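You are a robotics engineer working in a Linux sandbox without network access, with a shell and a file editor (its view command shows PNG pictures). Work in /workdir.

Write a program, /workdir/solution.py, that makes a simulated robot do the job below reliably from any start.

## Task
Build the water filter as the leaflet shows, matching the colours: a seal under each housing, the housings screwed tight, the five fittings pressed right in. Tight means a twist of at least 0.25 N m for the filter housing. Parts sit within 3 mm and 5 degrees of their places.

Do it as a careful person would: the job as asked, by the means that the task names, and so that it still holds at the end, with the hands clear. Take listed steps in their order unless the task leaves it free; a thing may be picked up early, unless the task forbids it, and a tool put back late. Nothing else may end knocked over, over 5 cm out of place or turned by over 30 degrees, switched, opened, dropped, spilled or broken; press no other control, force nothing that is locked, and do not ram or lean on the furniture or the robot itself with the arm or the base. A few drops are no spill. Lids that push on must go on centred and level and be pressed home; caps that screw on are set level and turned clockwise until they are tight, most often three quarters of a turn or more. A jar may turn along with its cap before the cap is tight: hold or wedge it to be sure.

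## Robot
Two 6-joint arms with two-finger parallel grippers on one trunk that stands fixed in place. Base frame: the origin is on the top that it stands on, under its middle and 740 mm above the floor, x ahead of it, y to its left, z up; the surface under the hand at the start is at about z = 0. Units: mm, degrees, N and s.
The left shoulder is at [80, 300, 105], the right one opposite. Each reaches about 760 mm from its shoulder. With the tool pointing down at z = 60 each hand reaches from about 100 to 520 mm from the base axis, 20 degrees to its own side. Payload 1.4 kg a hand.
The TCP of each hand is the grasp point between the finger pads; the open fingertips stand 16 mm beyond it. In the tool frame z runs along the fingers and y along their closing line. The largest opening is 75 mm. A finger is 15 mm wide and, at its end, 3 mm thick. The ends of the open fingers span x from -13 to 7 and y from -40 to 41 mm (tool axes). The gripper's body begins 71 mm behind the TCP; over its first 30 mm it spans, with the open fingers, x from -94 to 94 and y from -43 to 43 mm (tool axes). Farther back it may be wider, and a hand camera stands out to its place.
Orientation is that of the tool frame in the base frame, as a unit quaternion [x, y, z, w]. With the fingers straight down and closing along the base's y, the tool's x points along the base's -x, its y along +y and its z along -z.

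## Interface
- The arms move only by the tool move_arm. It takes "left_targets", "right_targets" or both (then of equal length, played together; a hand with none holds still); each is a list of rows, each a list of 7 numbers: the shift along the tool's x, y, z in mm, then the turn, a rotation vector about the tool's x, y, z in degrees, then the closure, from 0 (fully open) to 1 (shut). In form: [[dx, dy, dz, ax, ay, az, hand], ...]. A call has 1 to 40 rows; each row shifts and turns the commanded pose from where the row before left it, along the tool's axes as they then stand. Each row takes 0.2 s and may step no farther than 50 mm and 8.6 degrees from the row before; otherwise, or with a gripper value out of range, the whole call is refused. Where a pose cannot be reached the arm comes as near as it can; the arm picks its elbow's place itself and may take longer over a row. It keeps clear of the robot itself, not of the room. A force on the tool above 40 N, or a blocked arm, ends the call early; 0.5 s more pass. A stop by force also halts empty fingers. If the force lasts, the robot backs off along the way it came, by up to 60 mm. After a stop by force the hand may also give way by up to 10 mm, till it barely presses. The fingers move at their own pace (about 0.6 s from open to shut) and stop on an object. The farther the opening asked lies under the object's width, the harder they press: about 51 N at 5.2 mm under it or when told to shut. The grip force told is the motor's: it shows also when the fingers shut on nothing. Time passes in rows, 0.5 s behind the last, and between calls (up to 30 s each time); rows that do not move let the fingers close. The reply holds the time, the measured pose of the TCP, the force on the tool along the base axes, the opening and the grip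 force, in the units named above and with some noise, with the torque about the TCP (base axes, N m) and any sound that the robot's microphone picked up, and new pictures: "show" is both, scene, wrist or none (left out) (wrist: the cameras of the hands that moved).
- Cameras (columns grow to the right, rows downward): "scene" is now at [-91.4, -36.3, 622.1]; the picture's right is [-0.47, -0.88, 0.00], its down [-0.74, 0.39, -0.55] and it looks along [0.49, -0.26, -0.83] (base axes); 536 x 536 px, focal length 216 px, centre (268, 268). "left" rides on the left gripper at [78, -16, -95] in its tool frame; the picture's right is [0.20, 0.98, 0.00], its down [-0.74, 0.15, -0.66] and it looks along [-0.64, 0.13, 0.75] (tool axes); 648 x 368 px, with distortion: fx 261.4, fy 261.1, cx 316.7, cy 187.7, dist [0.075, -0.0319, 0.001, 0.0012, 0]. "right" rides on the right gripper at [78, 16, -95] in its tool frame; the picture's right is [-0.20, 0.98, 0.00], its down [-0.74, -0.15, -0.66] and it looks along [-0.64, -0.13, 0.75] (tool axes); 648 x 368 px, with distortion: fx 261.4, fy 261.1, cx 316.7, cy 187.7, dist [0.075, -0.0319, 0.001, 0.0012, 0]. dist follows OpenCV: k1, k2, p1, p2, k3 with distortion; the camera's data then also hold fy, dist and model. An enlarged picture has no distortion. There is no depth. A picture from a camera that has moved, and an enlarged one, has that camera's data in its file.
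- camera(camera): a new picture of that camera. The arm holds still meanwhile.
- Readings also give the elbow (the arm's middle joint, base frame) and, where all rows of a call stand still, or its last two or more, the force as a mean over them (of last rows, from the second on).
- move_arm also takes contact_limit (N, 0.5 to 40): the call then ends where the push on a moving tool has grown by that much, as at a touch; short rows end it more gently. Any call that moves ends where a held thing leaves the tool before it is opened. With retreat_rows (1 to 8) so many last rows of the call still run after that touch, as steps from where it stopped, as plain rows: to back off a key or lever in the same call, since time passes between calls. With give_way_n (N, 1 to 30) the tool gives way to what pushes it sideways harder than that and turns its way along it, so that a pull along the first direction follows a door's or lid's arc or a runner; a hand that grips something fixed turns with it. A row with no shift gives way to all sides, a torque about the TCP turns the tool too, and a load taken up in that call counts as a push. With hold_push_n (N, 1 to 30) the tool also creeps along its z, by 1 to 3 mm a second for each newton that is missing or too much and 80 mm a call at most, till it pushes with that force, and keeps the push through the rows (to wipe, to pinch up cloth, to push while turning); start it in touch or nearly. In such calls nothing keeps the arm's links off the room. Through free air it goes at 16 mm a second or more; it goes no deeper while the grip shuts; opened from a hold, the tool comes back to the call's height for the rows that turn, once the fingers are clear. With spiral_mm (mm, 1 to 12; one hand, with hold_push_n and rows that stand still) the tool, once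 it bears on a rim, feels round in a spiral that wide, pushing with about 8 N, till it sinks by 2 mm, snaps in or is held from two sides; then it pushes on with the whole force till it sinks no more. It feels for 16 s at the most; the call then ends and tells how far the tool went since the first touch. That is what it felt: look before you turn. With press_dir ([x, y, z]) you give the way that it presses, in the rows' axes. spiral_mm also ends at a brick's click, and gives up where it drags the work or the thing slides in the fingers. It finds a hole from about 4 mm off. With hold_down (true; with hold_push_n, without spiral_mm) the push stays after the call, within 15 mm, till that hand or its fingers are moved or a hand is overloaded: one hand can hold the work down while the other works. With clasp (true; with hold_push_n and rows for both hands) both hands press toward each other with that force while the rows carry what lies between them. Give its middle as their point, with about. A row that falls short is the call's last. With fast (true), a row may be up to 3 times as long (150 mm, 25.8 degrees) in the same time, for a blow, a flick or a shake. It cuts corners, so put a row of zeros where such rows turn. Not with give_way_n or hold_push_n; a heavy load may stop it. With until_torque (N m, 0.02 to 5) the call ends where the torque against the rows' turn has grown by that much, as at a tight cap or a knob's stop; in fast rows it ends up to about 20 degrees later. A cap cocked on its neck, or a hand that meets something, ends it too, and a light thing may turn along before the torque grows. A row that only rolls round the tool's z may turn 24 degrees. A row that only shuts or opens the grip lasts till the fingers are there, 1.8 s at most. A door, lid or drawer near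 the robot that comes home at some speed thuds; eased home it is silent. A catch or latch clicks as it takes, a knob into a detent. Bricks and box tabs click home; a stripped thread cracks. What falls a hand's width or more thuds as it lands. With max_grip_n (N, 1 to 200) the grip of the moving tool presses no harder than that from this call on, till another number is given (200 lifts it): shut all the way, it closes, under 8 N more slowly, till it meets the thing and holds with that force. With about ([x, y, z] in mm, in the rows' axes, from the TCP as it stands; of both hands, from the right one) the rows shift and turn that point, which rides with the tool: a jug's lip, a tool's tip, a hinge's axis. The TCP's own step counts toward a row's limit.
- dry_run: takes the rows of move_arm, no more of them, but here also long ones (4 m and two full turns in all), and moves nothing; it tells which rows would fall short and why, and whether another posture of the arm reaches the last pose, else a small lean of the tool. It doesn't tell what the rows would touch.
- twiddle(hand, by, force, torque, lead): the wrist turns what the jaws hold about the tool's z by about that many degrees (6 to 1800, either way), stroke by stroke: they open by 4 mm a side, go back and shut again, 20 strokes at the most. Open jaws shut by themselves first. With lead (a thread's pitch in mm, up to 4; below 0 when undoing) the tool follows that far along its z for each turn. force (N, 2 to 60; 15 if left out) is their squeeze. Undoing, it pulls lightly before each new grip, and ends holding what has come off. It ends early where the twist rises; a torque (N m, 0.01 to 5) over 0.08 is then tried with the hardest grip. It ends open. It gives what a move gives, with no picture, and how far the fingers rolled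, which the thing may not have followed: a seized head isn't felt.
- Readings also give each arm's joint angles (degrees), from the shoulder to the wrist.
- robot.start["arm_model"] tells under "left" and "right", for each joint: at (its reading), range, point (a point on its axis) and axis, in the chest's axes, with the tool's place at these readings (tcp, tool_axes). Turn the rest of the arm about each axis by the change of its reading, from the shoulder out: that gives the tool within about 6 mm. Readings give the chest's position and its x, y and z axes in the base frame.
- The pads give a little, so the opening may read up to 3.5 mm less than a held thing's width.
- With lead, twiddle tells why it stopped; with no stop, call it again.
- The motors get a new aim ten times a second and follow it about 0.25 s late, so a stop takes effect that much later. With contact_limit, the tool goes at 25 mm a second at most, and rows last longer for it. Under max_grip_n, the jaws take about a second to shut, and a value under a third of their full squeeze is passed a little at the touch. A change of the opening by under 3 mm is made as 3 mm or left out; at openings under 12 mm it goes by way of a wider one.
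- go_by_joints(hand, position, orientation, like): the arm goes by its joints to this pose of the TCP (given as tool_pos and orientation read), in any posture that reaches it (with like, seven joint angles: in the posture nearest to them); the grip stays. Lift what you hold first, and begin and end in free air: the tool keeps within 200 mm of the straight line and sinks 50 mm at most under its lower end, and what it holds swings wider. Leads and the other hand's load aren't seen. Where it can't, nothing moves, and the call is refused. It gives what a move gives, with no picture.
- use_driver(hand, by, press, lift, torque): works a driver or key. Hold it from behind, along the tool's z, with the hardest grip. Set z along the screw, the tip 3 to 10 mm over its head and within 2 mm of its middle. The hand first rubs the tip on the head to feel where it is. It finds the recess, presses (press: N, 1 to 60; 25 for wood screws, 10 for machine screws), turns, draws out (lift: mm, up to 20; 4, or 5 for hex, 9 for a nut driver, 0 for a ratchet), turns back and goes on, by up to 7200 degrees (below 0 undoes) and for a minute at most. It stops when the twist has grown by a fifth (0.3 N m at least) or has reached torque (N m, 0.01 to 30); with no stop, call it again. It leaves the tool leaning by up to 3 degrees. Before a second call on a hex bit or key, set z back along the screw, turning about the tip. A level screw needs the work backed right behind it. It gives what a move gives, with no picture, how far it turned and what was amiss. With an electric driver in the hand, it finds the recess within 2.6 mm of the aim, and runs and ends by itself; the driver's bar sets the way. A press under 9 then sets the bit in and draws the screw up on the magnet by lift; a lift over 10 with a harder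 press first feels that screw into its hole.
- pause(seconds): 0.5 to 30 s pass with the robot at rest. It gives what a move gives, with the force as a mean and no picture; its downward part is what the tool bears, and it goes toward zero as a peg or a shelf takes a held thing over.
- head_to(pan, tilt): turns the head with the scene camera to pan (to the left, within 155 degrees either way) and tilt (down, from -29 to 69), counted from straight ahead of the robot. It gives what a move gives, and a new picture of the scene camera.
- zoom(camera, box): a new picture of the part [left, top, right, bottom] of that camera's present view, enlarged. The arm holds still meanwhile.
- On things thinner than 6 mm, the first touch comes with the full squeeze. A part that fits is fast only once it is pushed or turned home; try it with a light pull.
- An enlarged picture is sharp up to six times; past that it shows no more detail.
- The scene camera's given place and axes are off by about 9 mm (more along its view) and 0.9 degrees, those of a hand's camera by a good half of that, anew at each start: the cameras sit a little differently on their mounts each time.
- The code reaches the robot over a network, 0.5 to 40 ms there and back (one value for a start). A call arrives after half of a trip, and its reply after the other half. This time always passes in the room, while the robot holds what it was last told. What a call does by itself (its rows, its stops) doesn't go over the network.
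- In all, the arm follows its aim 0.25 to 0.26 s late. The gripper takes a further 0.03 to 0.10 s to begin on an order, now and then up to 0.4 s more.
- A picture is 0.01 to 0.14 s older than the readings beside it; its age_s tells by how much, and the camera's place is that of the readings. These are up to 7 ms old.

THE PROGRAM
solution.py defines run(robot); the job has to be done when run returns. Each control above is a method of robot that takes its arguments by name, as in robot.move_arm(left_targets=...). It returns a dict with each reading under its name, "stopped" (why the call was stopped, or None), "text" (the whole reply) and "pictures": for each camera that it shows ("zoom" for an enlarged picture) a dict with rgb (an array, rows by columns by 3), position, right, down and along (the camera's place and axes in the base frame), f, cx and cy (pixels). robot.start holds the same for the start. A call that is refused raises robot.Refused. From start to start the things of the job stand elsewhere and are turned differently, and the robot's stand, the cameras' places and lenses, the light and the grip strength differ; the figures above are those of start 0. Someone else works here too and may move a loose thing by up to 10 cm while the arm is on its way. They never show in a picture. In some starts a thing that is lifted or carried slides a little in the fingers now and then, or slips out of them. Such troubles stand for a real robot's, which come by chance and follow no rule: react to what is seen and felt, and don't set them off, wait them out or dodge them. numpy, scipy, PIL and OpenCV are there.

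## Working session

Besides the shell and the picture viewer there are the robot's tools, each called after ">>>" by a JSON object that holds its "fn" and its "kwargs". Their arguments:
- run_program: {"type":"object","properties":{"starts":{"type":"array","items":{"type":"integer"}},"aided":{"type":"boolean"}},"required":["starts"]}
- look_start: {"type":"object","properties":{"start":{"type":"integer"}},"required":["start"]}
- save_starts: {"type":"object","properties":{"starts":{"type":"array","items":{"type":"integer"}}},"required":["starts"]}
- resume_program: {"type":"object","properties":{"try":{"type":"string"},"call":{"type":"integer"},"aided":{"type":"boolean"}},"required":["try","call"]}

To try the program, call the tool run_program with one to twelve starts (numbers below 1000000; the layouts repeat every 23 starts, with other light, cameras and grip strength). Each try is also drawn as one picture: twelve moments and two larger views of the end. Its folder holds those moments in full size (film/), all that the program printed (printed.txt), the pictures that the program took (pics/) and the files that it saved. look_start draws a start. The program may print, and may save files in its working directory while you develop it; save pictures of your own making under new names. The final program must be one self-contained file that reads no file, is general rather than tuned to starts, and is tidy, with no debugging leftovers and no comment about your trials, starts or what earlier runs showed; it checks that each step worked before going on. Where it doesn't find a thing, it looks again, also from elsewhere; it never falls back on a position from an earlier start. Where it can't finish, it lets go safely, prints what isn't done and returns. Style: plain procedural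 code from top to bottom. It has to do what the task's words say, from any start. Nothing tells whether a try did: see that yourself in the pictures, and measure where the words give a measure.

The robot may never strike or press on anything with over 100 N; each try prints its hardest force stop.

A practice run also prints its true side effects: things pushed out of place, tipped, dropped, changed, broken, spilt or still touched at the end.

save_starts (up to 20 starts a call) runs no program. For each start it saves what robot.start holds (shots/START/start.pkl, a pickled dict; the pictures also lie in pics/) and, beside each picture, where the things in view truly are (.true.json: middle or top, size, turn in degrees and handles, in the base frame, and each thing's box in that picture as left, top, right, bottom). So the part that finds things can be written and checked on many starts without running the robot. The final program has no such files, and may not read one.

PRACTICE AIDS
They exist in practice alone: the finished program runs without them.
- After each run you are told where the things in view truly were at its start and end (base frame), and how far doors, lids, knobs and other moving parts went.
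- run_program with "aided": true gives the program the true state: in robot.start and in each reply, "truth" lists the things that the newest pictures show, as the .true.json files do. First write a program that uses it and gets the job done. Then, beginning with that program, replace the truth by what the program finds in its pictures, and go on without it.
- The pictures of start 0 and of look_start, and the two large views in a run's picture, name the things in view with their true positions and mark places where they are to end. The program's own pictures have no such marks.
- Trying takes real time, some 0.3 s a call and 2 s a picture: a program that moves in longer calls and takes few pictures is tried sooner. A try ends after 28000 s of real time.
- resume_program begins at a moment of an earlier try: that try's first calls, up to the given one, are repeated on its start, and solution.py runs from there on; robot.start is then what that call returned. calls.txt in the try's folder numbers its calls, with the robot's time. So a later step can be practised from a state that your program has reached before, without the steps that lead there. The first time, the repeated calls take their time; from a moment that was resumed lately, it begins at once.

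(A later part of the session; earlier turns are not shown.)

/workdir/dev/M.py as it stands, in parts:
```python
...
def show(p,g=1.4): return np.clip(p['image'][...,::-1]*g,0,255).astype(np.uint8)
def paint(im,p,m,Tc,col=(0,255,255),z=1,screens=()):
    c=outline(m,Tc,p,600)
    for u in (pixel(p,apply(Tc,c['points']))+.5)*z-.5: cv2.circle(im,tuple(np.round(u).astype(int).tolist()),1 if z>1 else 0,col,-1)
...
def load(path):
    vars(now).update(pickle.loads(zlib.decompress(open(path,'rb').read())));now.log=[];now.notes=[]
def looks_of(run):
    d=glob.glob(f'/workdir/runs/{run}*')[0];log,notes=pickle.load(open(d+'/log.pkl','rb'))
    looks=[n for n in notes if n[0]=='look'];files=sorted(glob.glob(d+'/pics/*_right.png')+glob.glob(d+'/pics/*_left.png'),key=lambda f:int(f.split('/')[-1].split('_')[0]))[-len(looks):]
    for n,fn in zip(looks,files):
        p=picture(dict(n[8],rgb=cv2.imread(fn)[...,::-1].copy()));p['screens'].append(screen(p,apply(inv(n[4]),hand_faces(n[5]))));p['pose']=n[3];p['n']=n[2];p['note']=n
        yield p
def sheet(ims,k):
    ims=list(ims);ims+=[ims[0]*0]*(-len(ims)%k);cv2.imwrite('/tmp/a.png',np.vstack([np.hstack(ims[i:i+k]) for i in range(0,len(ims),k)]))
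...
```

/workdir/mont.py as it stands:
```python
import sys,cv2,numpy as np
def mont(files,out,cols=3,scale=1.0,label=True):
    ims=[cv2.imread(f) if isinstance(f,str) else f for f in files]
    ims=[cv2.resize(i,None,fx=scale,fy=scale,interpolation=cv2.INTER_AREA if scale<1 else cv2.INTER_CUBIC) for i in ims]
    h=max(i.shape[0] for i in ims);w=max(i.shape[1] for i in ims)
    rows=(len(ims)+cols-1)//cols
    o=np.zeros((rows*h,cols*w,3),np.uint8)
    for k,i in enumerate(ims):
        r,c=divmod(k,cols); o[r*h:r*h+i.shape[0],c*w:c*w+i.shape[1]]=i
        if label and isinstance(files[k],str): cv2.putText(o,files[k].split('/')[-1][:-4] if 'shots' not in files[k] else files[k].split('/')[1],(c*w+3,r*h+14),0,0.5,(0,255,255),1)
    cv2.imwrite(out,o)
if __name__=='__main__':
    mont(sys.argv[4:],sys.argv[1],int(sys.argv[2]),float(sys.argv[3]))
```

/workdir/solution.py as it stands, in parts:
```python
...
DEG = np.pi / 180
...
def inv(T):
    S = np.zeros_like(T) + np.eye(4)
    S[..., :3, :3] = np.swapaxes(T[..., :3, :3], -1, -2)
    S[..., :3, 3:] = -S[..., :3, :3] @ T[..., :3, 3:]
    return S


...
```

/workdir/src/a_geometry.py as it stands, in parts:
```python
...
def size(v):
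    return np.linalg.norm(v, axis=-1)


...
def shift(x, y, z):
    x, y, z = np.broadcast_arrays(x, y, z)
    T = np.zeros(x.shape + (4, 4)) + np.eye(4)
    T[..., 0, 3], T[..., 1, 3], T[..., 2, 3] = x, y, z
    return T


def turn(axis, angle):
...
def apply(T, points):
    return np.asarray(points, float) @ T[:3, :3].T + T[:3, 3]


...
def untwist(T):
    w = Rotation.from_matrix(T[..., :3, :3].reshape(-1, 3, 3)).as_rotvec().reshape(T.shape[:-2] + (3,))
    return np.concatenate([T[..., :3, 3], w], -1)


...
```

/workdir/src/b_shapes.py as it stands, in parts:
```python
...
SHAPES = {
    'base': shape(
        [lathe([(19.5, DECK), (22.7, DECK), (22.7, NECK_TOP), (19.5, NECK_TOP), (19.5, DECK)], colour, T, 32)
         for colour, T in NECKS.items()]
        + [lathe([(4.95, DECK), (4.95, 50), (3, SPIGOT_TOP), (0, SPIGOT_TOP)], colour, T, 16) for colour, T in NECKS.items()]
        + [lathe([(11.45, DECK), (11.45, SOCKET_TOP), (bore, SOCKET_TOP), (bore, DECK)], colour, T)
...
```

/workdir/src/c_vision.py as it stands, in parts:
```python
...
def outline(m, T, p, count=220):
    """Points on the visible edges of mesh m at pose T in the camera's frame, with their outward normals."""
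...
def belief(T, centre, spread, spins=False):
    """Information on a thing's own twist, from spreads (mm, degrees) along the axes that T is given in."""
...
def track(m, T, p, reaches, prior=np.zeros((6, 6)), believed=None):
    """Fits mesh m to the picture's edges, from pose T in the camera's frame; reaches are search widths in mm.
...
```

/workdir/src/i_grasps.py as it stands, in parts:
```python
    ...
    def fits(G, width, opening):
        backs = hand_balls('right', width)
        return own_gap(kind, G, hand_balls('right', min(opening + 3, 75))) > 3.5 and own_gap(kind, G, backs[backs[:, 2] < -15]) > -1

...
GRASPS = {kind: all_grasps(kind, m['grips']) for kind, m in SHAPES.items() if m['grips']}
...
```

```bash
cd /workdir; cat src/g_survey.py src/h_calibrate.py; cat dev/fits.py dev/resume.py dev/M.py
```

```text
# ---------------------------------------------------------------- surveying the table

WANTED = {'rack': 1, 'board': 1, 'seal': 3, 'yellow': 1, 'orange': 1, 'housing': 3, 'black': 1,
          'knob': 1, 'bung': 1, 'elbow': 1, 'gauge': 1, 'spout': 1}
SURE = .52
DECK_FACES = block((-135, -68, 0), (135, 68, DECK - 1), 'white')[0]


def things_of(*kinds):
    return [thing for thing in now.things if thing.kind in kinds]


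def missing():
    return [kind for kind, count in WANTED.items() if len(things_of(kind)) < count]


def middle(thing):
    return apply(thing.pose, SHAPES[thing.kind]['centre'])


def account_for(p, kind, T):
    """Enters a thing into a picture, as something that is explained and that hides what lies behind it."""
    faces = apply(inv(p['pose']) @ T, SHAPES[kind]['faces'])
    p['screens'].append(screen(p, faces))
    if kind == 'base':
        p['screens'].append(screen(p, apply(inv(p['pose']) @ T, DECK_FACES)))
    if kind not in ('rack', 'board'):
        for uv in pixel(p, faces[faces[..., 2].min(1) > 15]):
            cv2.fillConvexPoly(p['known'], np.round(uv).astype(np.int32), 1)


def mask_robot(p):
    """Marks where the robot is in a scene picture, and its black and white parts as explained."""
    for hand, arm in now.arms.items():
        centres, radii = body_balls(hand, arm.q, hand_balls(hand, 75))
        cover(p, centres, radii + 3, p['shadow'])
    cover_solids(p, FIXTURES, 3, p['shadow'])
    p['known'] |= p['shadow'] * np.isin(p['label'], (COLOURS.index('black'), COLOURS.index('white')))


def plausible(kind, T, but=None):
    """Whether a thing can lie like this: in the room, on something and inside nothing."""
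    dots, centre = apply(T, SHAPES[kind]['dots']), apply(T, SHAPES[kind]['centre'])
    others = [thing for thing in now.things if thing is not but and thing.pose is not None]
    solids = FIXTURES + solids_of('base', now.base) + [solid for it in others for solid in solids_of(it.kind, it.pose)]
    gap = np.min([distance(solid, np.r_[[centre], dots]) for solid in solids], 0)
    i, j = np.clip((centre - CELLS[0, 0])[:2] // CELL, 0, np.array(CELLS.shape[:2]) - 1).astype(int)
    return (centre[0] > 0 and centre[1] > now.wall and all(field[i, j] > 0 for _, _, field in now.fields[:1])
            and gap[0] > 0 and min(dots[:, 2].min(), gap.min()) < 6
            and all(size(centre - middle(it)) > 45 for it in others if it.kind == kind))


def candidates(kind, p, near, within):
    """Likely poses of a thing with their scores, for one height of what it lies on after the other."""
    if kind == 'spout':
        for rack in things_of('rack'):
            score, T = settle('rack', rack.pose, dict(p, screens=p['screens'][:1]), [10, 6, 4, 2, 1], (20, 20, 2, .5, .5, 9))
            hole = (T if score > .4 else rack.pose) @ shift(*RACK_HOLES[0][:2], 8)
            fits = [settle(kind, hole @ turn(2, yaw * DEG) @ turn(0, 3 * DEG), p, [6, 4, 2.5, 1.5], (.5, .5, .3, .5, .5, 8))
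                    for yaw in range(0, 360, 15)]
            yield [(1.1 * score, T) for score, T in fits]
        near, within = next(((spot, 250) for what, spot, radius in now.hints[::-1] if what == kind and radius > 50), (near, 0))
    for floor in {'seal': (16, 0, DECK), 'rack': (0,), 'board': (0,)}.get(kind, (0, 27)):
        found = detect(kind, p, near, within, floor, 5 + 5 * WANTED[kind], 1 if floor < 20 else 5)
        yield found + [settle(kind, T @ turn(2, np.pi), p, [5, 3, 2]) for _, T in found[:kind == 'rack']]


def find_things(p, near, within):
    """Adds the missing things that the picture shows, and notes where it shows something like them."""
    for kind in missing():
        for fits in candidates(kind, p, near, within):
            for score, T in sorted(fits, key=lambda fit: -fit[0]):
                if kind in missing() and score > .3 and plausible(kind, T):
                    print('  found', kind, f'{score:.2f}', apply(T, SHAPES[kind]['centre']), T[:3, 2]) if score > SURE else 0  #dbg
                    if score > SURE:
                        now.things.append(SimpleNamespace(kind=kind, pose=T, seat=None, trouble=dict.fromkeys(SIDE, 0)))
                        account_for(p, kind, T)
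                    else:
                        now.hints.append((kind, apply(T, SHAPES[kind]['centre']), 25))
            if kind not in missing():
                break


def disc(radius):
    return cv2.getStructuringElement(cv2.MORPH_ELLIPSE, (2 * radius + 1, 2 * radius + 1))


def map_room(p):
    """Maps the wall on the right, the leaflets and the low clutter, and notes what the robot hides."""
    def seen_at(mask, z):
        uv = pixel(p, apply(inv(p['pose']), CELLS + [0, 0, z]))
        return labels(dict(mask=mask.astype(np.uint8)), uv, 'mask')

    def field(cells):
        return cv2.distanceTransform(1 - cells.astype(np.uint8), cv2.DIST_L2, 5).clip(0, 999) * CELL

    explained = p['shadow'].copy()
    cover_solids(p, solids_of('base', now.base) + [s for t in now.things for s in solids_of(t.kind, t.pose)], 9, explained)
    table = np.isin(p['label'], (COLOURS.index('table'), COLOURS.index('clear')))
    white = cv2.morphologyEx(seen_at((p['label'] == COLOURS.index('white')) > explained, 0), cv2.MORPH_OPEN, disc(1))
    _, groups, stats, _ = cv2.connectedComponentsWithStats(cv2.morphologyEx(white, cv2.MORPH_CLOSE, disc(2)))
    tall = (groups > 0) & (stats[groups, 4] * CELL ** 2 > 3e4) & (CELLS[..., 0] > 150)
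    free = cv2.morphologyEx(seen_at(table, 0), cv2.MORPH_OPEN, disc(2))
    _, groups, stats, _ = cv2.connectedComponentsWithStats(free)
    rows = ((groups > 0) & (stats[groups, 4] * CELL ** 2 > 1e4))[(CELLS[:, 0, 0] > 150) & (CELLS[:, 0, 0] < 650)]
    now.wall = np.quantile(CELLS[0, rows.argmax(1), 1], .25)
    sheets = cv2.morphologyEx(np.uint8(tall & (CELLS[..., 1] > now.wall + 40)), cv2.MORPH_CLOSE, disc(10))
    count, groups = cv2.connectedComponents(sheets)
    tall = CELLS[..., 0] > 740
    for i, j in (np.nonzero(groups == k) for k in range(1, count)):
        tall[i.min():, j[(i + .7 * j).argmin()]:j[(i - .7 * j).argmin()] + 1] = True
    other = ~table > explained
    low = seen_at(other, 0) & (field(tall | sheets) > 12) & (CELLS[..., 1] > now.wall + 20) & (CELLS[..., 0] > 100)
    low = cv2.morphologyEx(np.uint8(low), cv2.MORPH_OPEN, disc(1))
    other = cv2.morphologyEx(np.uint8(~table), cv2.MORPH_CLOSE, disc(int(p['f'] / 90)))
    now.fields = [(450, .6, field(tall))]
    for top in (25, 50, 85):
        now.fields.append((top, 0, field(low)))
        low = low & seen_at(other, top) & seen_at(other, top - 12)
    now.unseen = seen_at(explained, 10)


def mosaic():
    """The table as the scene camera sees it, put together from pictures enlarged four times."""
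    raw = order('camera', camera='scene')['pictures']['scene']
    whole, side = picture(raw), len(raw['rgb'])
    corners = [(20, 330, 0), (20, -680, 0), (680, 420, 0), (680, -680, 0), (560, 0, 130), (300, 420, 0)]
    uv = pixel(whole, apply(inv(whole['pose']), corners))
    counts = np.minimum(np.ceil(np.ptp(uv, axis=0) / (side // 4) - .15), 4).astype(int)
    left, top = np.clip((uv.min(0) + uv.max(0) - counts * (side // 4)) / 2, 0, side - counts * (side // 4)).astype(int).tolist()
    rgb = np.zeros((counts[1] * side, counts[0] * side, 3), np.uint8)
    for i, j in np.ndindex(*counts):
        u, v = left + i * (side // 4), top + j * (side // 4)
        tile = order('zoom', camera='scene', box=[u, v, u + side // 4, v + side // 4])['pictures']['zoom']['rgb']
        gain = raw['rgb'][v:v + side // 4, u:u + side // 4].mean((0, 1)) / tile.mean((0, 1))
        rgb[j * side:(j + 1) * side, i * side:(i + 1) * side] = np.clip(cv2.resize(tile, (side, side)) * gain, 0, 255)
    return picture(dict(raw, rgb=rgb, f=raw['f'] * 4, cx=(raw['cx'] - left) * 4, cy=(raw['cy'] - top) * 4))


def survey():
    """Raises the arms out of the view, finds the base and the things round it and maps the room."""
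    for hand in SIDE:
        resync(hand)
        drive(hand, [PARK])
    for pan, tilt in ((-15, 56), (-30, 50), (0, 62)):
        order('head_to', pan=pan, tilt=tilt)
        scene = mosaic()
        found = detect('base', scene, np.array([280, -150]), 500, loose=6)
        if found and found[0][0] > SURE:
            now.base = levelled(found[0][1])
            scene['pose'] = now.base @ inv(found[0][1]) @ scene['pose']
            mask_robot(scene)
            account_for(scene, 'base', now.base)
            find_things(scene, now.base[:3, 3], 520)
            map_room(scene)
            now.scene = scene
            return
    require(False, 'the filter base is not to be seen')


# ---------------------------------------------------------------- finding out where the hands truly are

def sight_base(p, unsure):
    """The base's pose in a hand picture, in the camera's frame, with its score and information."""
    m, view = SHAPES['base'], inv(p['pose'])
    spread = np.array([3, 3, 3, .6, .6, .6]) * unsure
    T, score, info = track(m, view @ now.base, p, [8, 5, 3, 2, 1.2], belief(now.base, m['centre'], spread))
    if score < .5:
        guesses = [S for _, S in detect('base', p, apply(now.base, m['anchor']), 130, loose=8)[:1]]
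        for S in guesses + [now.base @ turn(2, a) @ shift(13, 0, 0) @ turn(2, -a) for a in np.arange(7) * 2 * np.pi / 7]:
            again = track(m, view @ S, p, [9, 5, 3, 2, 1.2], belief(S, m['centre'], spread * [9, 9, 1, 1, 1, 9]))
            if again[1] > score + .05:
                T, score, info = again
    now.notes.append(('fit', len(now.log), 'base', T, score))  #dbg
    return T, score, info


def fit_arms(sightings, first):
    """Fits the models of both arms and the base's place to all sightings of the base."""
    spread = np.r_[MODEL_SPREAD, MODEL_SPREAD, 12, 12, .5, .001, .001, 1.2 * DEG]

    def misses(x):
        v, out = x * spread, [x]
        for k, hand in enumerate(SIDE):
            if sightings[hand]:
                read, way, seen, weight = (np.array(column) for column in zip(*sightings[hand]))
                model = MODEL + v[..., None, 24 * k:24 * k + 24]
                camera = forward(hand, read + misreading(hand, read, way, model)) @ now.arms[hand].told_eye @ twist(model[..., 18:])
                miss = untwist(inv(camera @ seen) @ first @ twist(v[..., None, 48:]))
                out.append((weight @ miss[..., None]).reshape(x.shape[:-1] + (-1,)))
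        return np.concatenate(out, -1)

    fit = least_squares(misses, np.zeros(54), lambda x: (misses(x + 1e-4 * np.eye(54)) - misses(x)).T / 1e-4,
                        loss='soft_l1', f_scale=2, max_nfev=25)
    v = fit.x * spread
    now.base = levelled(first @ twist(v[48:]))
    for k, (hand, arm) in enumerate(now.arms.items()):
        arm.model = MODEL + v[24 * k:24 * k + 24]
        arm.eye = arm.told_eye @ twist(arm.model[18:])
        arm.q = arm.read + misreading(hand, arm.read, arm.went, arm.model)
        arm.tool = forward(hand, arm.q)
    now.notes.append(('arms', fit.cost, v, fit.fun[54:]))  #dbg


def calibrate():
    """Looks at the base from many postures of each arm; what the scene camera placed follows the base's correction."""
    sightings, first = {hand: [] for hand in SIDE}, now.base
    for hand, arm in now.arms.items():
        for far in (270, 380, 520):
            choice = viewpoints(hand, apply(now.base, (0, 0, 40)), far - 110, far, 50 * DEG, 60)
            if len(choice) > 40:
                break
        visited = [np.median(choice, 0) if len(choice) else PARK]
        while len(visited) <= min(12, len(choice)) and len(sightings[hand]) < 8:
            apart = np.min([size((choice - q) * [3, 1.5, 1.5, 1, 1, .7]) for q in visited], 0)
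            visited.append(choice[apart.argmin() if len(visited) == 1 else (apart - .25 * size(choice - arm.q)).argmax()])
            if attempt(travel, hand, visited[-1]):
                T, score, info = sight_base(look(hand), 6 if len(sightings[hand]) < 3 else 2)
                if score > .5:
                    doubt = 2 * np.linalg.inv(info + 1e-6 * np.eye(6)) + np.diag([.5] * 3 + [.1 * DEG] * 3) ** 2
                    sightings[hand].append((arm.read, arm.went, T, np.linalg.cholesky(np.linalg.inv(doubt)).T))
                    fit_arms(sightings, first)
        arm.usable = len(sightings[hand]) >= 4
        print('calibrated', hand, len(now.log), len(sightings[hand]), len(visited) - 1, [n[1] for n in now.notes if n[0] == 'arms'][-1:])  #dbg
    correction = now.base @ inv(first)
    now.scene['pose'] = correction @ now.scene['pose']
    for thing in now.things:
        thing.pose = correction @ thing.pose
    map_room(now.scene)
# usage: fits.py RUN [from to] : the hand pictures with the fitted outlines
exec(open('/workdir/dev/M.py').read())
d=glob.glob(f'/workdir/runs/{sys.argv[1]}*')[0];log,notes=pickle.load(open(d+'/log.pkl','rb'))
sel=[int(a) for a in sys.argv[2:]];ims=[]
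def rawpic(d,h,i):
    j=json.load(open(f'{d}/pics/{i:03d}_{h}.json'));return j
looks=[n for n in notes if n[0]=='look'];files=sorted(glob.glob(d+'/pics/*_right.png')+glob.glob(d+'/pics/*_left.png'),key=lambda f:int(f.split('/')[-1].split('_')[0]))[-len(looks):]
for n,fn in zip(looks,files):
    if (len(sel)==2 and not sel[0]<=n[2]<=sel[1]) or (len(sel) not in (0,2) and n[2] not in sel): continue
    h,i=n[1:3];p=picture(dict(n[8],rgb=cv2.imread(fn)[...,::-1].copy()))
    p['screens'].append(screen(p,apply(inv(n[4]),hand_faces(n[5]))))
    im=show(p,1.25);txt=str(i)
    for f in notes:
        if f[0]=='fit' and f[1]==i: paint(im,p,SHAPES[f[2]],f[3],(0,255,0) if f[2]=='base' else (0,255,255));txt+=f' {f[2]} {f[4]:.2f}'
    cv2.putText(im,txt,(5,20),0,.6,(0,0,255),2);ims.append(im)
ims=ims[:12];k=2 if len(ims)<5 else 3;ims+=[ims[0]*0]*(-len(ims)%k)
im=np.vstack([np.hstack(ims[i:i+k]) for i in range(0,len(ims),k)])
cv2.imwrite('/tmp/a.png',cv2.resize(im,None,fx=1.4,fy=1.4) if k==2 else im)
# usage: resume.py RUNFOLDER CALL [step] : builds a solution.py that goes on from a checkpoint
import sys,os,glob
d=glob.glob('/workdir/runs/'+sys.argv[1]+'*')[0] if not os.path.isdir('/workdir/runs/'+sys.argv[1]) else '/workdir/runs/'+sys.argv[1]
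n=sys.argv[2];count=int(sys.argv[3]) if len(sys.argv)>3 else 99
open('/tmp/r.py','w').write(f'''
def go(robot):
    restore(robot,'{d}/state_{n}.pkl')
    del now.seats[{count}:]
    {sys.argv[4] if len(sys.argv)>4 else 'pass'}
    attempt(build)
    for seat in now.seats: print('Not done:',seat.kind)
    for hand in SIDE: attempt(park, hand)
def run(robot):
    quietly(lambda: go(robot))
''')
os.system('cd /workdir && python build.py /tmp/r.py')
print(os.path.basename(d),n)
import sys,zlib,traceback,glob,pickle,time,json;sys.path.insert(0,'/workdir')
for _f in sorted(glob.glob('/workdir/src/*.py')): exec(compile(open(_f).read(),_f,'exec'))
from mont import mont
np.set_printoptions(precision=2,suppress=True,linewidth=200)
def runlog(d): return pickle.load(open(d+'/log.pkl','rb'))
def runpic(d,L,i,cam):
    p=dict(L[i][2]['pictures'][cam]);f=f'{d}/pics/{i:03d}_{cam}.png';p['rgb']=cv2.imread(f)[...,::-1].copy();return p
def old_survey(d):
    L=runlog(d);sc=runpic(d,L,2,'scene');n=[i for i,l in enumerate(L) if l[0]=='camera'][0]
    big=cv2.resize(sc['rgb'],None,fx=4,fy=4,interpolation=cv2.INTER_CUBIC)
    for i in range(3,n):
        u,v=L[i][1]['box'][:2];t=runpic(d,L,i,'zoom')['rgb'];o=big[4*v:4*v+536,4*u:4*u+536];o[:]=np.clip(t*(o.mean((0,1))/t.mean((0,1))),0,255)
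    b=np.array([L[i][1]['box'] for i in range(3,n)])*4;u,v=b[:,:2].min(0);U,V=b[:,2:].max(0)
    return dict(sc,rgb=big[v:V,u:U].copy(),f=sc['f']*4,cx=sc['cx']*4-u,cy=sc['cy']*4-v),L[n][2]['truth']
SURV=sorted(glob.glob('/workdir/runs/00[89]_start*'))
KIND={'filter base':'base','seal ring':'seal','sediment cartridge':'yellow','carbon cartridge':'black','resin cartridge':'orange','filter housing':'housing','inlet elbow':'elbow','pressure gauge':'gauge','drain bung':'bung','tap knob':'knob','swan spout':'spout'}
def show(p,g=1.4): return np.clip(p['image'][...,::-1]*g,0,255).astype(np.uint8)
def paint(im,p,m,Tc,col=(0,255,255),z=1,screens=()):
    c=outline(m,Tc,p,600)
    for u in (pixel(p,apply(Tc,c['points']))+.5)*z-.5: cv2.circle(im,tuple(np.round(u).astype(int).tolist()),1 if z>1 else 0,col,-1)
def crop(p,m,Tc,n=260,screens=(),pad=1.4):
    uv=pixel(p,apply(Tc,m['faces'].reshape(-1,3)));w=min(np.ptp(uv,axis=0).max()*pad,700);c=(uv.min(0)+uv.max(0))/2;z=n/w
    A=np.array([[z,0,n/2-z*c[0]],[0,z,n/2-z*c[1]]]);im=cv2.warpAffine(show(p),A,(n,n),flags=cv2.INTER_CUBIC)
    for u in pixel(p,apply(Tc,outline(m,Tc,p,150)['points'])): cv2.circle(im,tuple(np.round(A@np.r_[u,1]).astype(int).tolist()),1,(0,255,255),-1)
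    return im
PAL=np.array([(150,120,90),(255,255,255),(0,0,0),(0,0,220),(0,130,255),(0,230,230),(90,150,190),(0,170,0),(255,50,0),(255,200,120)],np.uint8)
def load(path):
    vars(now).update(pickle.loads(zlib.decompress(open(path,'rb').read())));now.log=[];now.notes=[]
def looks_of(run):
    d=glob.glob(f'/workdir/runs/{run}*')[0];log,notes=pickle.load(open(d+'/log.pkl','rb'))
    looks=[n for n in notes if n[0]=='look'];files=sorted(glob.glob(d+'/pics/*_right.png')+glob.glob(d+'/pics/*_left.png'),key=lambda f:int(f.split('/')[-1].split('_')[0]))[-len(looks):]
    for n,fn in zip(looks,files):
        p=picture(dict(n[8],rgb=cv2.imread(fn)[...,::-1].copy()));p['screens'].append(screen(p,apply(inv(n[4]),hand_faces(n[5]))));p['pose']=n[3];p['n']=n[2];p['note']=n
        yield p
def sheet(ims,k):
    ims=list(ims);ims+=[ims[0]*0]*(-len(ims)%k);cv2.imwrite('/tmp/a.png',np.vstack([np.hstack(ims[i:i+k]) for i in range(0,len(ims),k)]))
def checkpoint(name=''): pass
```

```bash
cd /workdir; cut -c1-200 runs/041_start22/trace.txt | head -50; python dev/fits.py 041 1133 1137 1140 1155
```

```text
PLAN 1124 spout 6.0 right [ 277.  -363.1   34.8]   [ 0.3  0.  -1. ] [-14.5   0.   57.1] [-26.3   0.   -9.5]
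  seen 1128 spout 0.59 0.60 [ 274.4 -365.7   34.5] [-2.6 -2.6 -0.3] [-0.  0.  1.]
  at 1130 [-0.7 -0.7  0.1] [ 2.4 -0.4  0. ]
  grip 1131 8.3 9.4 [-0.9 -0.5  0.2] [3.  1.  0.7]
  held 1133 0.38 [ 0.1  0.8 -1. ] 1.4 8.3
SEAT 1133 spout 4.8 285
== 1133 held spout cpu 7 t 2485
  held 1135 0.23 [-1.  -0.4 -0.4] 0.7 8.3
  off 1135 base 0.59 [-2.6  1.   0.2] [ 4.4 -1.7 30. ] [-0.3 -0.2] [ 1.5 -1.   5.9]
  held 1137 0.35 [-1.6  1.1 -0.2] 2.0 8.3
  off 1137 base 0.45 [-2.4  1.4  0.3] [ 3.7 -1.5 29.6] [ 0.2 -0.9] [ 0.5 -2.9  7.8]
  held 1140 0.45 [-0.4 -0.9  2.2] 1.1 8.6
  off 1140 base 0.48 [-3.2 -0.8 -1.3] [-5.9 13.3 17.3] [-0.1 -2.5] [-3.2 -5.2 25.2]
  MISS 1141 next [0. 0. 0.]
  held 1143 0.44 [ 1.1  0.1 -0.5] 0.3 8.6
  off 1143 base 0.49 [-2.9 -0.3  1. ] [-6.5 13.9 20.9] [ 1.8 -3.4] [-1.3  6.2 -8.5]
  held 1147 0.45 [-2.   0.6  1.6] 1.5 8.6
  off 1147 base 0.40 [-5.6  0.3 -2.1] [-1.   7.1 21.1] [ 0.6 -4. ] [-2.3 -3.5 28.7]
  MISS 1148 next [0.  0.2 0. ]
  held 1150 0.48 [-0.1 -0.1  0.9] 0.9 8.6
  off 1150 base 0.49 [-2.4 -0.2  0.9] [-1.4  7.6 21.6] [-0.5 -0.8] [-1.5  0.2  2.7]
  held 1155 0.46 [-1.6  0.1  0.1] 0.7 8.6
  off 1155 base 0.50 [-2.8 -0.2 -0.6] [ 4.2 -3.7  8.6] [-0.9 -0.2] [-1.3 -2.4 17.5]
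  push 1156 16 False [-2.   0.3 -5.7] [ 0.  -2.9 25.8]
  push 1157 20 False [-2.1 -0.1 -5.2] [ 1.  -2.4 27.3]
  push 1158 25 False [-2.5 -0.6 -5. ] [ 0.1 -3.  31.5]
  push 1159 30 False [-2.8 -0.7 -4.7] [-0.3 -3.  35.9]
  measured 1163 0.40 base 0.53 [ -0.2  -0.5   1.5  -1.4  -0.8 -90.6]
  measured 1166 0.25 base 0.64 [  0.   -0.1  -1.3  -0.1  -0.2 -98.1]
  measured 1168 0.19 base 0.60 [ -0.1   0.    5.3  -0.2   0.3 -85.8]
  measured 1170 0.26 base 0.53 [ -0.1  -0.1   4.9  -0.3   0.2 -45.9]
== 1170 mounted spout cpu 13 t 2558
PRESS 1170 2.6 right [ 0.3  0.  -1. ] [-14.5  -0.   57.1]
  measured 1180 0.29 base 0.54 [ -0.1  -0.2   0.9  -0.6  -0.2 -92.3]
  measured 1182 0.33 base 0.87 [ -0.   -0.    2.   -0.1  -0.  -97.4]
  measured 1184 0.26 base 0.80 [ -0.    0.   -1.7   0.1   0.1 -85.6]
  measured 1186 0.35 base 0.79 [  0.    0.   -0.5   0.2  -0.1 -46.7]
  seen 1187 spout 0.38 0.77 [ 212.8 -228.8   37.1] [-27.4  -0.2 -29.3] [-0.4  0.9 -0.1]
Setback: the spout is not in its socket
   at 1187 ['complete', 'press', 'unseat']
  found spout 0.72 [ 200.9 -243.7   10.4] [-0.5  0.8 -0.1]
Setback: the spout cannot be reached
   at 1196 ['complete', 'mount', 'bring', 'fetch']
Setback: the spout cannot be reached
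   at 1197 ['complete', 'mount', 'bring', 'fetch']
Setback: the spout cannot be reached
   at 1198 ['complete', 'mount', 'bring', 'fetch']
Setback: the spout cannot be reached
   at 1199 ['complete', 'mount', 'bring', 'fetch']
Setback: the spout cannot be reached
```

View /tmp/a.png

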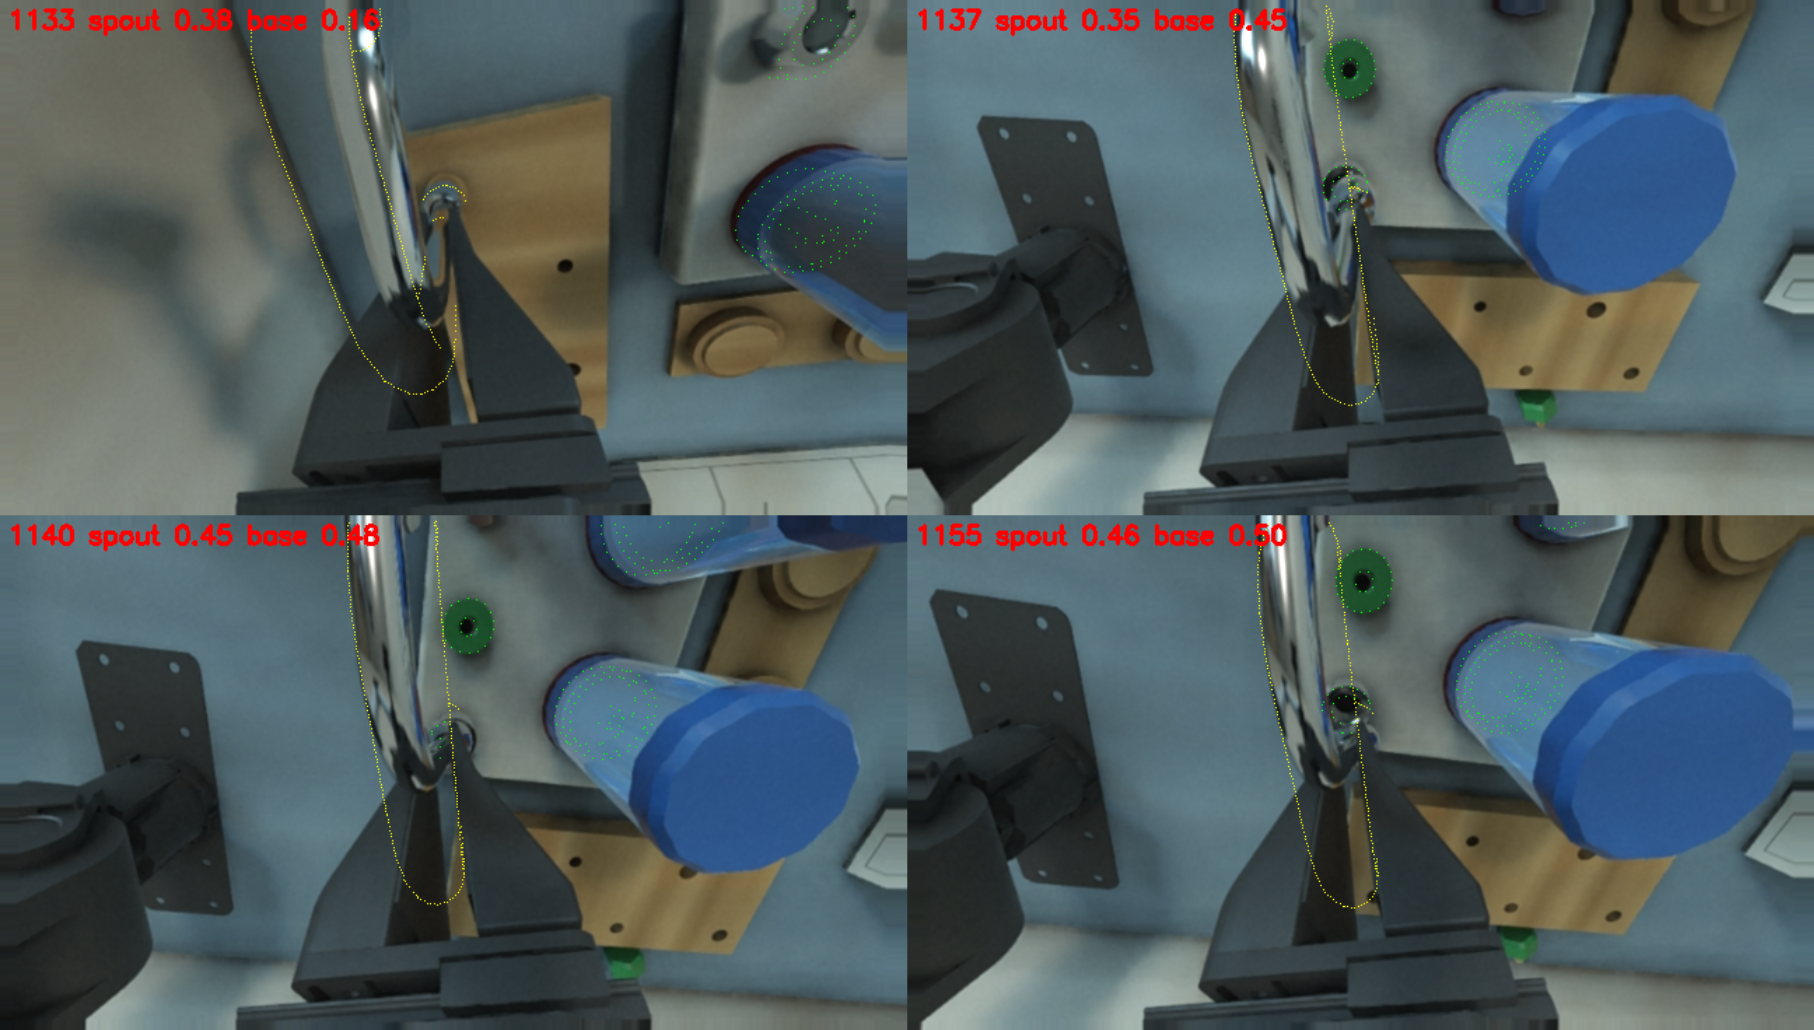

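```bash
cd /workdir; cat > /tmp/t.py <<'E'
exec(open('/workdir/dev/M.py').read())
ps={p['n']:p for p in looks_of('041')}
m=SHAPES['spout'];ims=[]
d='runs/041_start22';log,notes=pickle.load(open(d+'/log.pkl','rb'))
p=ps[1128];T=[n for n in notes if n[0]=='fit' and n[1]==1128 and n[2]=='spout'][0][3]
im=show(p,1.25);paint(im,p,m,T);ims.append(im);print(p['pose']@T)
for n in (1133,1135,1137):
    p=ps[n];eye=p['note'][4];ih=p['note'][7];view=inv(eye);fits=[]
    for dz in (0,-8,-16,-24):
      for a in (-20,-10,0,10,20):
        for yaw in (-10,0,10):
            T0=view@turn(1,a*DEG)@ih@shift(0,0,dz)@turn(2,yaw*DEG)
            T,s,_=track(m,T0,p,[4,2.5,1.5,1],belief(ih,np.array([0,0,56.]),(4,.5,8,1,10,1),True))
            fits.append((s,T))
    fits.sort(key=lambda f:-f[0])
    for s,T in fits[:4]: print(n,round(s,2),untwist(inv(ih)@eye@T)*[1,1,1,57,57,57],apply(eye@T,(0,0,56)))
    im=show(p,1.25);paint(im,p,m,fits[0][1]);ims.append(im)
sheet([cv2.resize(i,None,fx=1.4,fy=1.4) for i in ims],2)
E
python /tmp/t.py; grep -i spout runs/040_start22/*.txt | grep -v trace | head
```

```text
[[   0.      1.     -0.05  275.53]
 [  -1.      0.      0.01 -365.99]
 [   0.01    0.05    1.      9.55]
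 [   0.      0.      0.      1.  ]]
1133 0.67 [ -0.09  -1.09 -15.85  -0.16   0.19  -3.53] [-2.21 -0.1  18.36]
1133 0.66 [ -0.55  -3.5  -16.24  -1.36   0.37  -3.75] [-1.11  0.14 19.08]
1133 0.61 [  0.22   8.17 -12.15   5.32  -0.08  -2.76] [-5.09 -0.02 14.02]
1133 0.6 [  0.3   11.46 -11.11   7.02  -0.18  -2.31] [-6.44  0.01 12.78]
1135 0.66 [ -1.12  -5.85 -17.44  -3.19   1.3   -4.71] [-0.89 -0.1  19.42]
1135 0.6 [ 0.17 16.51 -2.13 16.9   1.   -5.52] [-0.32  0.23  6.15]
1135 0.6 [-0.1  16.77  0.16 18.06  1.37 -6.87] [1.   0.43 4.5 ]
1135 0.55 [ -0.64  10.79 -19.25   9.47   0.65  -1.31] [-5.68  0.31 20.71]
1137 0.65 [ -1.12  -3.38 -17.08  -1.64   1.4   -4.93] [-1.69 -0.1  18.76]
1137 0.62 [-0.07 16.6  -0.22 17.62  1.35 -6.95] [0.7  0.4  4.68]
1137 0.61 [-0.69 16.97  0.81 18.32  1.68 -7.28] [1.21 0.81 3.98]
1137 0.6 [ 0.19 16.79 -0.92 17.82  1.1  -6.27] [0.48 0.27 5.4 ]
runs/040_start22/printed.txt:the spout does not sit right
runs/040_start22/printed.txt:no spout is to be found
runs/040_start22/printed.txt:the spout cannot be reached
runs/040_start22/printed.txt:the spout cannot be reached
runs/040_start22/printed.txt:Not done: spout
```

View /tmp/a.png

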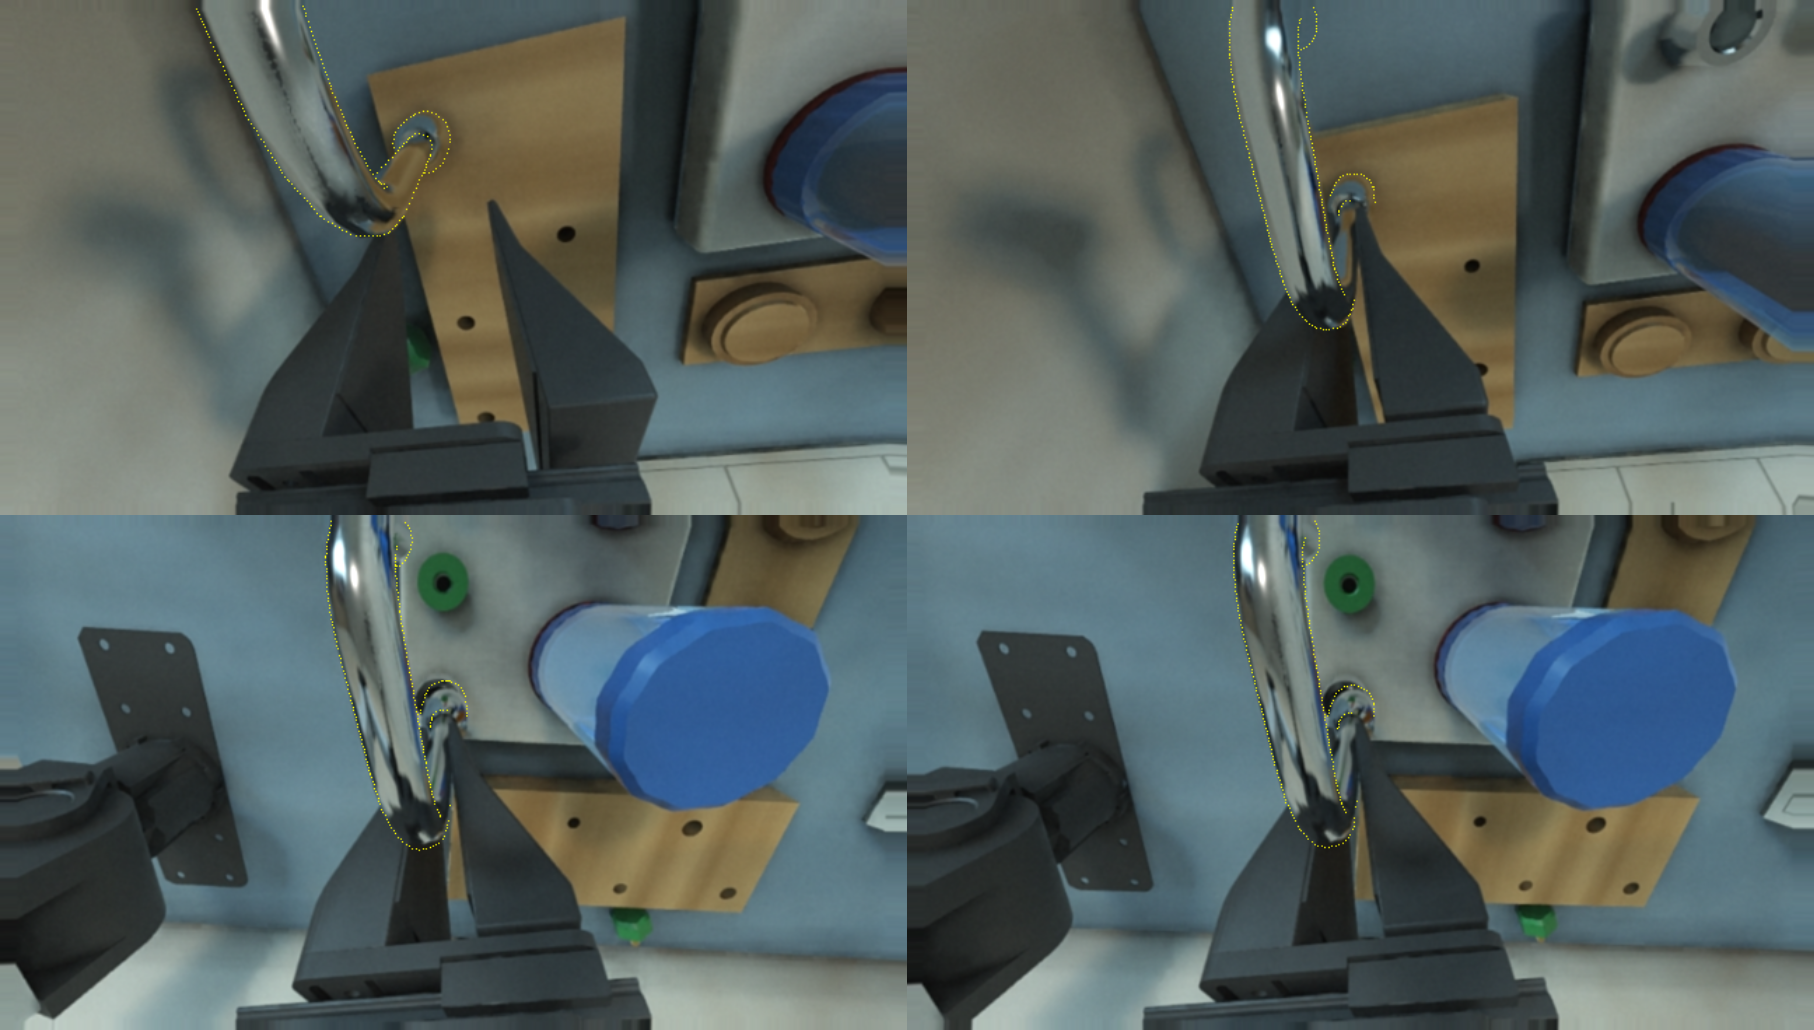

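```bash
cd /workdir; cat > /tmp/t.py <<'E'
exec(open('/workdir/dev/M.py').read())
ps={p['n']:p for p in looks_of('041')}
p=ps[1135];eye=p['note'][4];m=SHAPES['spout'];view=inv(eye)
def sd(G):
    ih=inv(G);T=view@ih;c=outline(m,T,p);pts,nrm=c['points'],c['normal'];at=apply(T,pts)
    pull=np.c_[nrm,-(nrm*at[:,:2]).sum(1)/at[:,2]]*p['f']/at[:,2:]@T[:3,:3];J=np.c_[pull,np.cross(pts,pull)]
    sig=.4*p['f']/at[:,2]+.5
    info=(J.T/sig**2)@J*30/len(pts)
    h=ih[:3,3];ctr=apply(G,(0,0,3))
    pr=belief(ih,ctr,(3,.4,8,.7,8,2),True)
    C=np.linalg.inv(info+pr)
    return np.sqrt(np.diag(C))*[1,1,1,57,57,57],len(pts),c['share']
for g in GRASPS['spout']:
    ih=inv(g.tool);h=g.tool[2,3]
    if 50<h<80 and abs(g.back[0])>1 or 50<h<80 and size(g.back)<55:
        neck=-ih[:3,1];lean=np.degrees(np.arctan2(ih[0,2],-ih[2,2]))
        if lean<50 and lean>0 and h<65: print(f'h {h:.0f} lean {lean:.0f} neck {np.degrees(np.arctan2(neck[1],neck[0])):.0f}',g.back,*sd(g.tool))
print(len(GRASPS['spout']))
from collections import Counter
print(Counter((round(apply(g.tool,(0,0,3))[2]),round(np.degrees(np.arctan2(inv(g.tool)[0,2],-inv(g.tool)[2,2])))) for g in GRASPS['spout'] if g.width<12))
E
python /tmp/t.py
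```

```text
h 59 lean 15 neck -90 [-26.32   0.    -9.52] [0.64 0.59 0.32 0.42 0.38 0.45] 158 0.8020304568527918
h 59 lean 30 neck -90 [  0   0 -48] [0.87 0.77 0.41 0.6  0.41 0.33] 151 0.8579545454545454
h 58 lean 45 neck -90 [  0   0 -38] [1.01 0.83 0.4  0.67 0.46 0.32] 150 0.8522727272727273
h 59 lean 15 neck -75 [-26.32   0.    -9.52] [0.64 0.58 0.32 0.38 0.39 0.48] 160 0.8247422680412371
h 59 lean 30 neck -77 [  0   0 -48] [0.82 0.73 0.39 0.54 0.39 0.34] 153 0.8693181818181818
h 58 lean 45 neck -79 [  0   0 -38] [0.93 0.93 0.44 0.74 0.42 0.32] 144 0.8571428571428571
h 59 lean 15 neck -61 [-26.32   0.    -9.52] [0.64 0.62 0.31 0.39 0.4  0.51] 163 0.8274111675126904
h 59 lean 30 neck -63 [  0   0 -48] [0.86 0.74 0.39 0.53 0.41 0.34] 157 0.8770949720670391
h 58 lean 45 neck -68 [  0   0 -38] [0.94 1.19 0.51 0.93 0.44 0.31] 141 0.844311377245509
h 59 lean 15 neck -46 [-26.32   0.    -9.52] [0.61 0.67 0.31 0.4  0.38 0.51] 161 0.8298969072164949
h 59 lean 30 neck -49 [  0   0 -48] [0.82 0.83 0.42 0.55 0.41 0.34] 156 0.8764044943820225
h 58 lean 45 neck -55 [  0   0 -38] [0.89 1.52 0.86 1.15 0.46 0.48] 111 0.74
h 59 lean 15 neck -31 [-26.32   0.    -9.52] [0.58 0.68 0.31 0.4  0.36 0.46] 162 0.826530612244898
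h 59 lean 30 neck -34 [  0   0 -48] [0.81 1.03 0.61 0.66 0.42 0.35] 141 0.7833333333333333
h 58 lean 45 neck -39 [  0   0 -38] [0.59 1.33 1.32 1.1  0.3  0.47] 98 0.5798816568047337
h 59 lean 15 neck -16 [-26.32   0.    -9.52] [0.56 0.73 0.33 0.41 0.33 0.41] 162 0.8393782383419689
h 59 lean 30 neck -17 [  0   0 -48] [0.71 0.85 0.71 0.54 0.39 0.45] 113 0.6312849162011173
h 58 lean 45 neck -21 [  0   0 -38] [0.59 1.23 1.03 0.95 0.34 1.03] 86 0.5058823529411764
h 59 lean 15 neck -0 [-26.32   0.    -9.52] [0.52 0.65 0.5  0.4  0.29 0.39] 127 0.7016574585635359
h 59 lean 30 neck -0 [  0   0 -48] [0.67 0.85 0.91 0.55 0.4  0.59] 93 0.5344827586206896
h 58 lean 45 neck -0 [  0   0 -38] [0.72 1.23 1.4  0.88 0.45 1.29] 76 0.4293785310734463
h 59 lean 15 neck 16 [-26.32   0.    -9.52] [1.05 2.81 1.2  1.65 0.49 0.38] 98 0.7967479674796748
h 59 lean 30 neck 17 [  0   0 -48] [0.62 1.14 1.24 0.76 0.36 0.59] 88 0.5269461077844312
h 58 lean 45 neck 21 [  0   0 -38] [0.77 0.99 1.32 0.69 0.48 1.24] 74 0.4134078212290503
h 59 lean 15 neck 31 [-26.32   0.    -9.52] [0.55 0.62 0.55 0.4  0.28 0.35] 129 0.8012422360248447
h 59 lean 30 neck 34 [  0   0 -48] [1.48 2.92 1.35 1.64 0.72 0.56] 84 0.5562913907284768
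h 58 lean 45 neck 39 [  0   0 -38] [0.98 1.04 1.27 0.69 0.59 1.23] 73 0.40782122905027934
h 59 lean 15 neck 46 [-26.32   0.    -9.52] [0.57 0.59 0.36 0.34 0.32 0.38] 152 0.8260869565217391
h 59 lean 30 neck 49 [  0   0 -48] [3.17 3.5  1.44 1.92 1.47 0.52] 91 0.7459016393442623
h 58 lean 45 neck 55 [  0   0 -38] [0.83 0.79 0.7  0.53 0.41 0.56] 84 0.47191011235955055
h 59 lean 15 neck 61 [-26.32   0.    -9.52] [0.68 0.59 0.32 0.35 0.38 0.45] 158 0.8229166666666666
h 59 lean 30 neck 63 [  0   0 -48] [0.74 0.92 0.5  0.56 0.36 0.32] 143 0.934640522875817
h 58 lean 45 neck 68 [  0   0 -38] [0.99 0.8  0.67 0.52 0.48 0.39] 108 0.6033519553072626
h 59 lean 15 neck 75 [-26.32   0.    -9.52] [0.72 0.56 0.29 0.34 0.41 0.52] 168 0.835820895522388
h 59 lean 30 neck 77 [  0   0 -48] [0.84 0.82 0.45 0.5  0.41 0.33] 147 0.8963414634146342
h 58 lean 45 neck 79 [  0   0 -38] [0.97 0.76 0.49 0.5  0.47 0.38] 132 0.7586206896551724
h 59 lean 15 neck 90 [-26.32   0.    -9.52] [0.7  0.59 0.31 0.37 0.41 0.54] 160 0.8163265306122449
h 59 lean 30 neck 90 [  0   0 -48] [0.95 0.74 0.42 0.47 0.46 0.34] 149 0.8662790697674418
h 58 lean 45 neck 90 [  0   0 -38] [1.04 0.78 0.43 0.5  0.5  0.34] 151 0.877906976744186
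h 59 lean 30 neck 103 [  0   0 -48] [1.   0.72 0.41 0.47 0.48 0.35] 152 0.8685714285714285
h 58 lean 45 neck 101 [  0   0 -38] [1.07 0.89 0.46 0.55 0.5  0.33] 145 0.8895705521472392
h 58 lean 45 neck 112 [  0   0 -38] [0.97 1.09 0.53 0.66 0.46 0.31] 142 0.9466666666666667
h 58 lean 45 neck -112 [  0   0 -38] [1.18 1.   0.45 0.69 0.54 0.34] 152 0.8539325842696629
h 59 lean 30 neck -103 [  0   0 -48] [0.75 0.85 0.44 0.67 0.36 0.32] 147 0.8596491228070176
h 58 lean 45 neck -101 [  0   0 -38] [0.89 0.78 0.39 0.59 0.42 0.34] 153 0.8693181818181818
606
Counter({(56, 15): 26, (56, 75): 24, (56, 90): 24, (72, 90): 24, (72, 75): 23, (72, 15): 22, (56, 60): 21, (56, -90): 17, (56, 45): 17, (72, 45): 17, (72, 60): 17, (56, 30): 15, (72, -90): 15, (72, 30): 15, (56, -75): 13, (72, -75): 13, (56, -60): 9, (72, -60): 9, (85, -20): 4, (85, -10): 4, (85, 0): 4, (100, -10): 4, (100, 0): 4, (85, -30): 3, (100, -40): 3, (100, -30): 3, (100, -20): 3, (85, 10): 2, (85, 20): 2, (85, 90): 2, (100, 10): 2, (100, 20): 2, (56, -45): 1, (72, -45): 1, (72, -30): 1, (72, -15): 1, (85, 30): 1, (85, 40): 1, (85, 50): 1, (85, 60): 1, (85, 70): 1, (85, 80): 1, (100, 30): 1, (100, 40): 1, (100, 50): 1, (100, 60): 1, (100, 70): 1, (100, 80): 1, (100, 90): 1, (85, -90): 1, (85, -80): 1, (85, -70): 1, (85, -60): 1, (85, -50): 1, (85, -40): 1, (100, -90): 1, (100, -80): 1, (100, -70): 1, (100, -60): 1, (100, -50): 1})
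```

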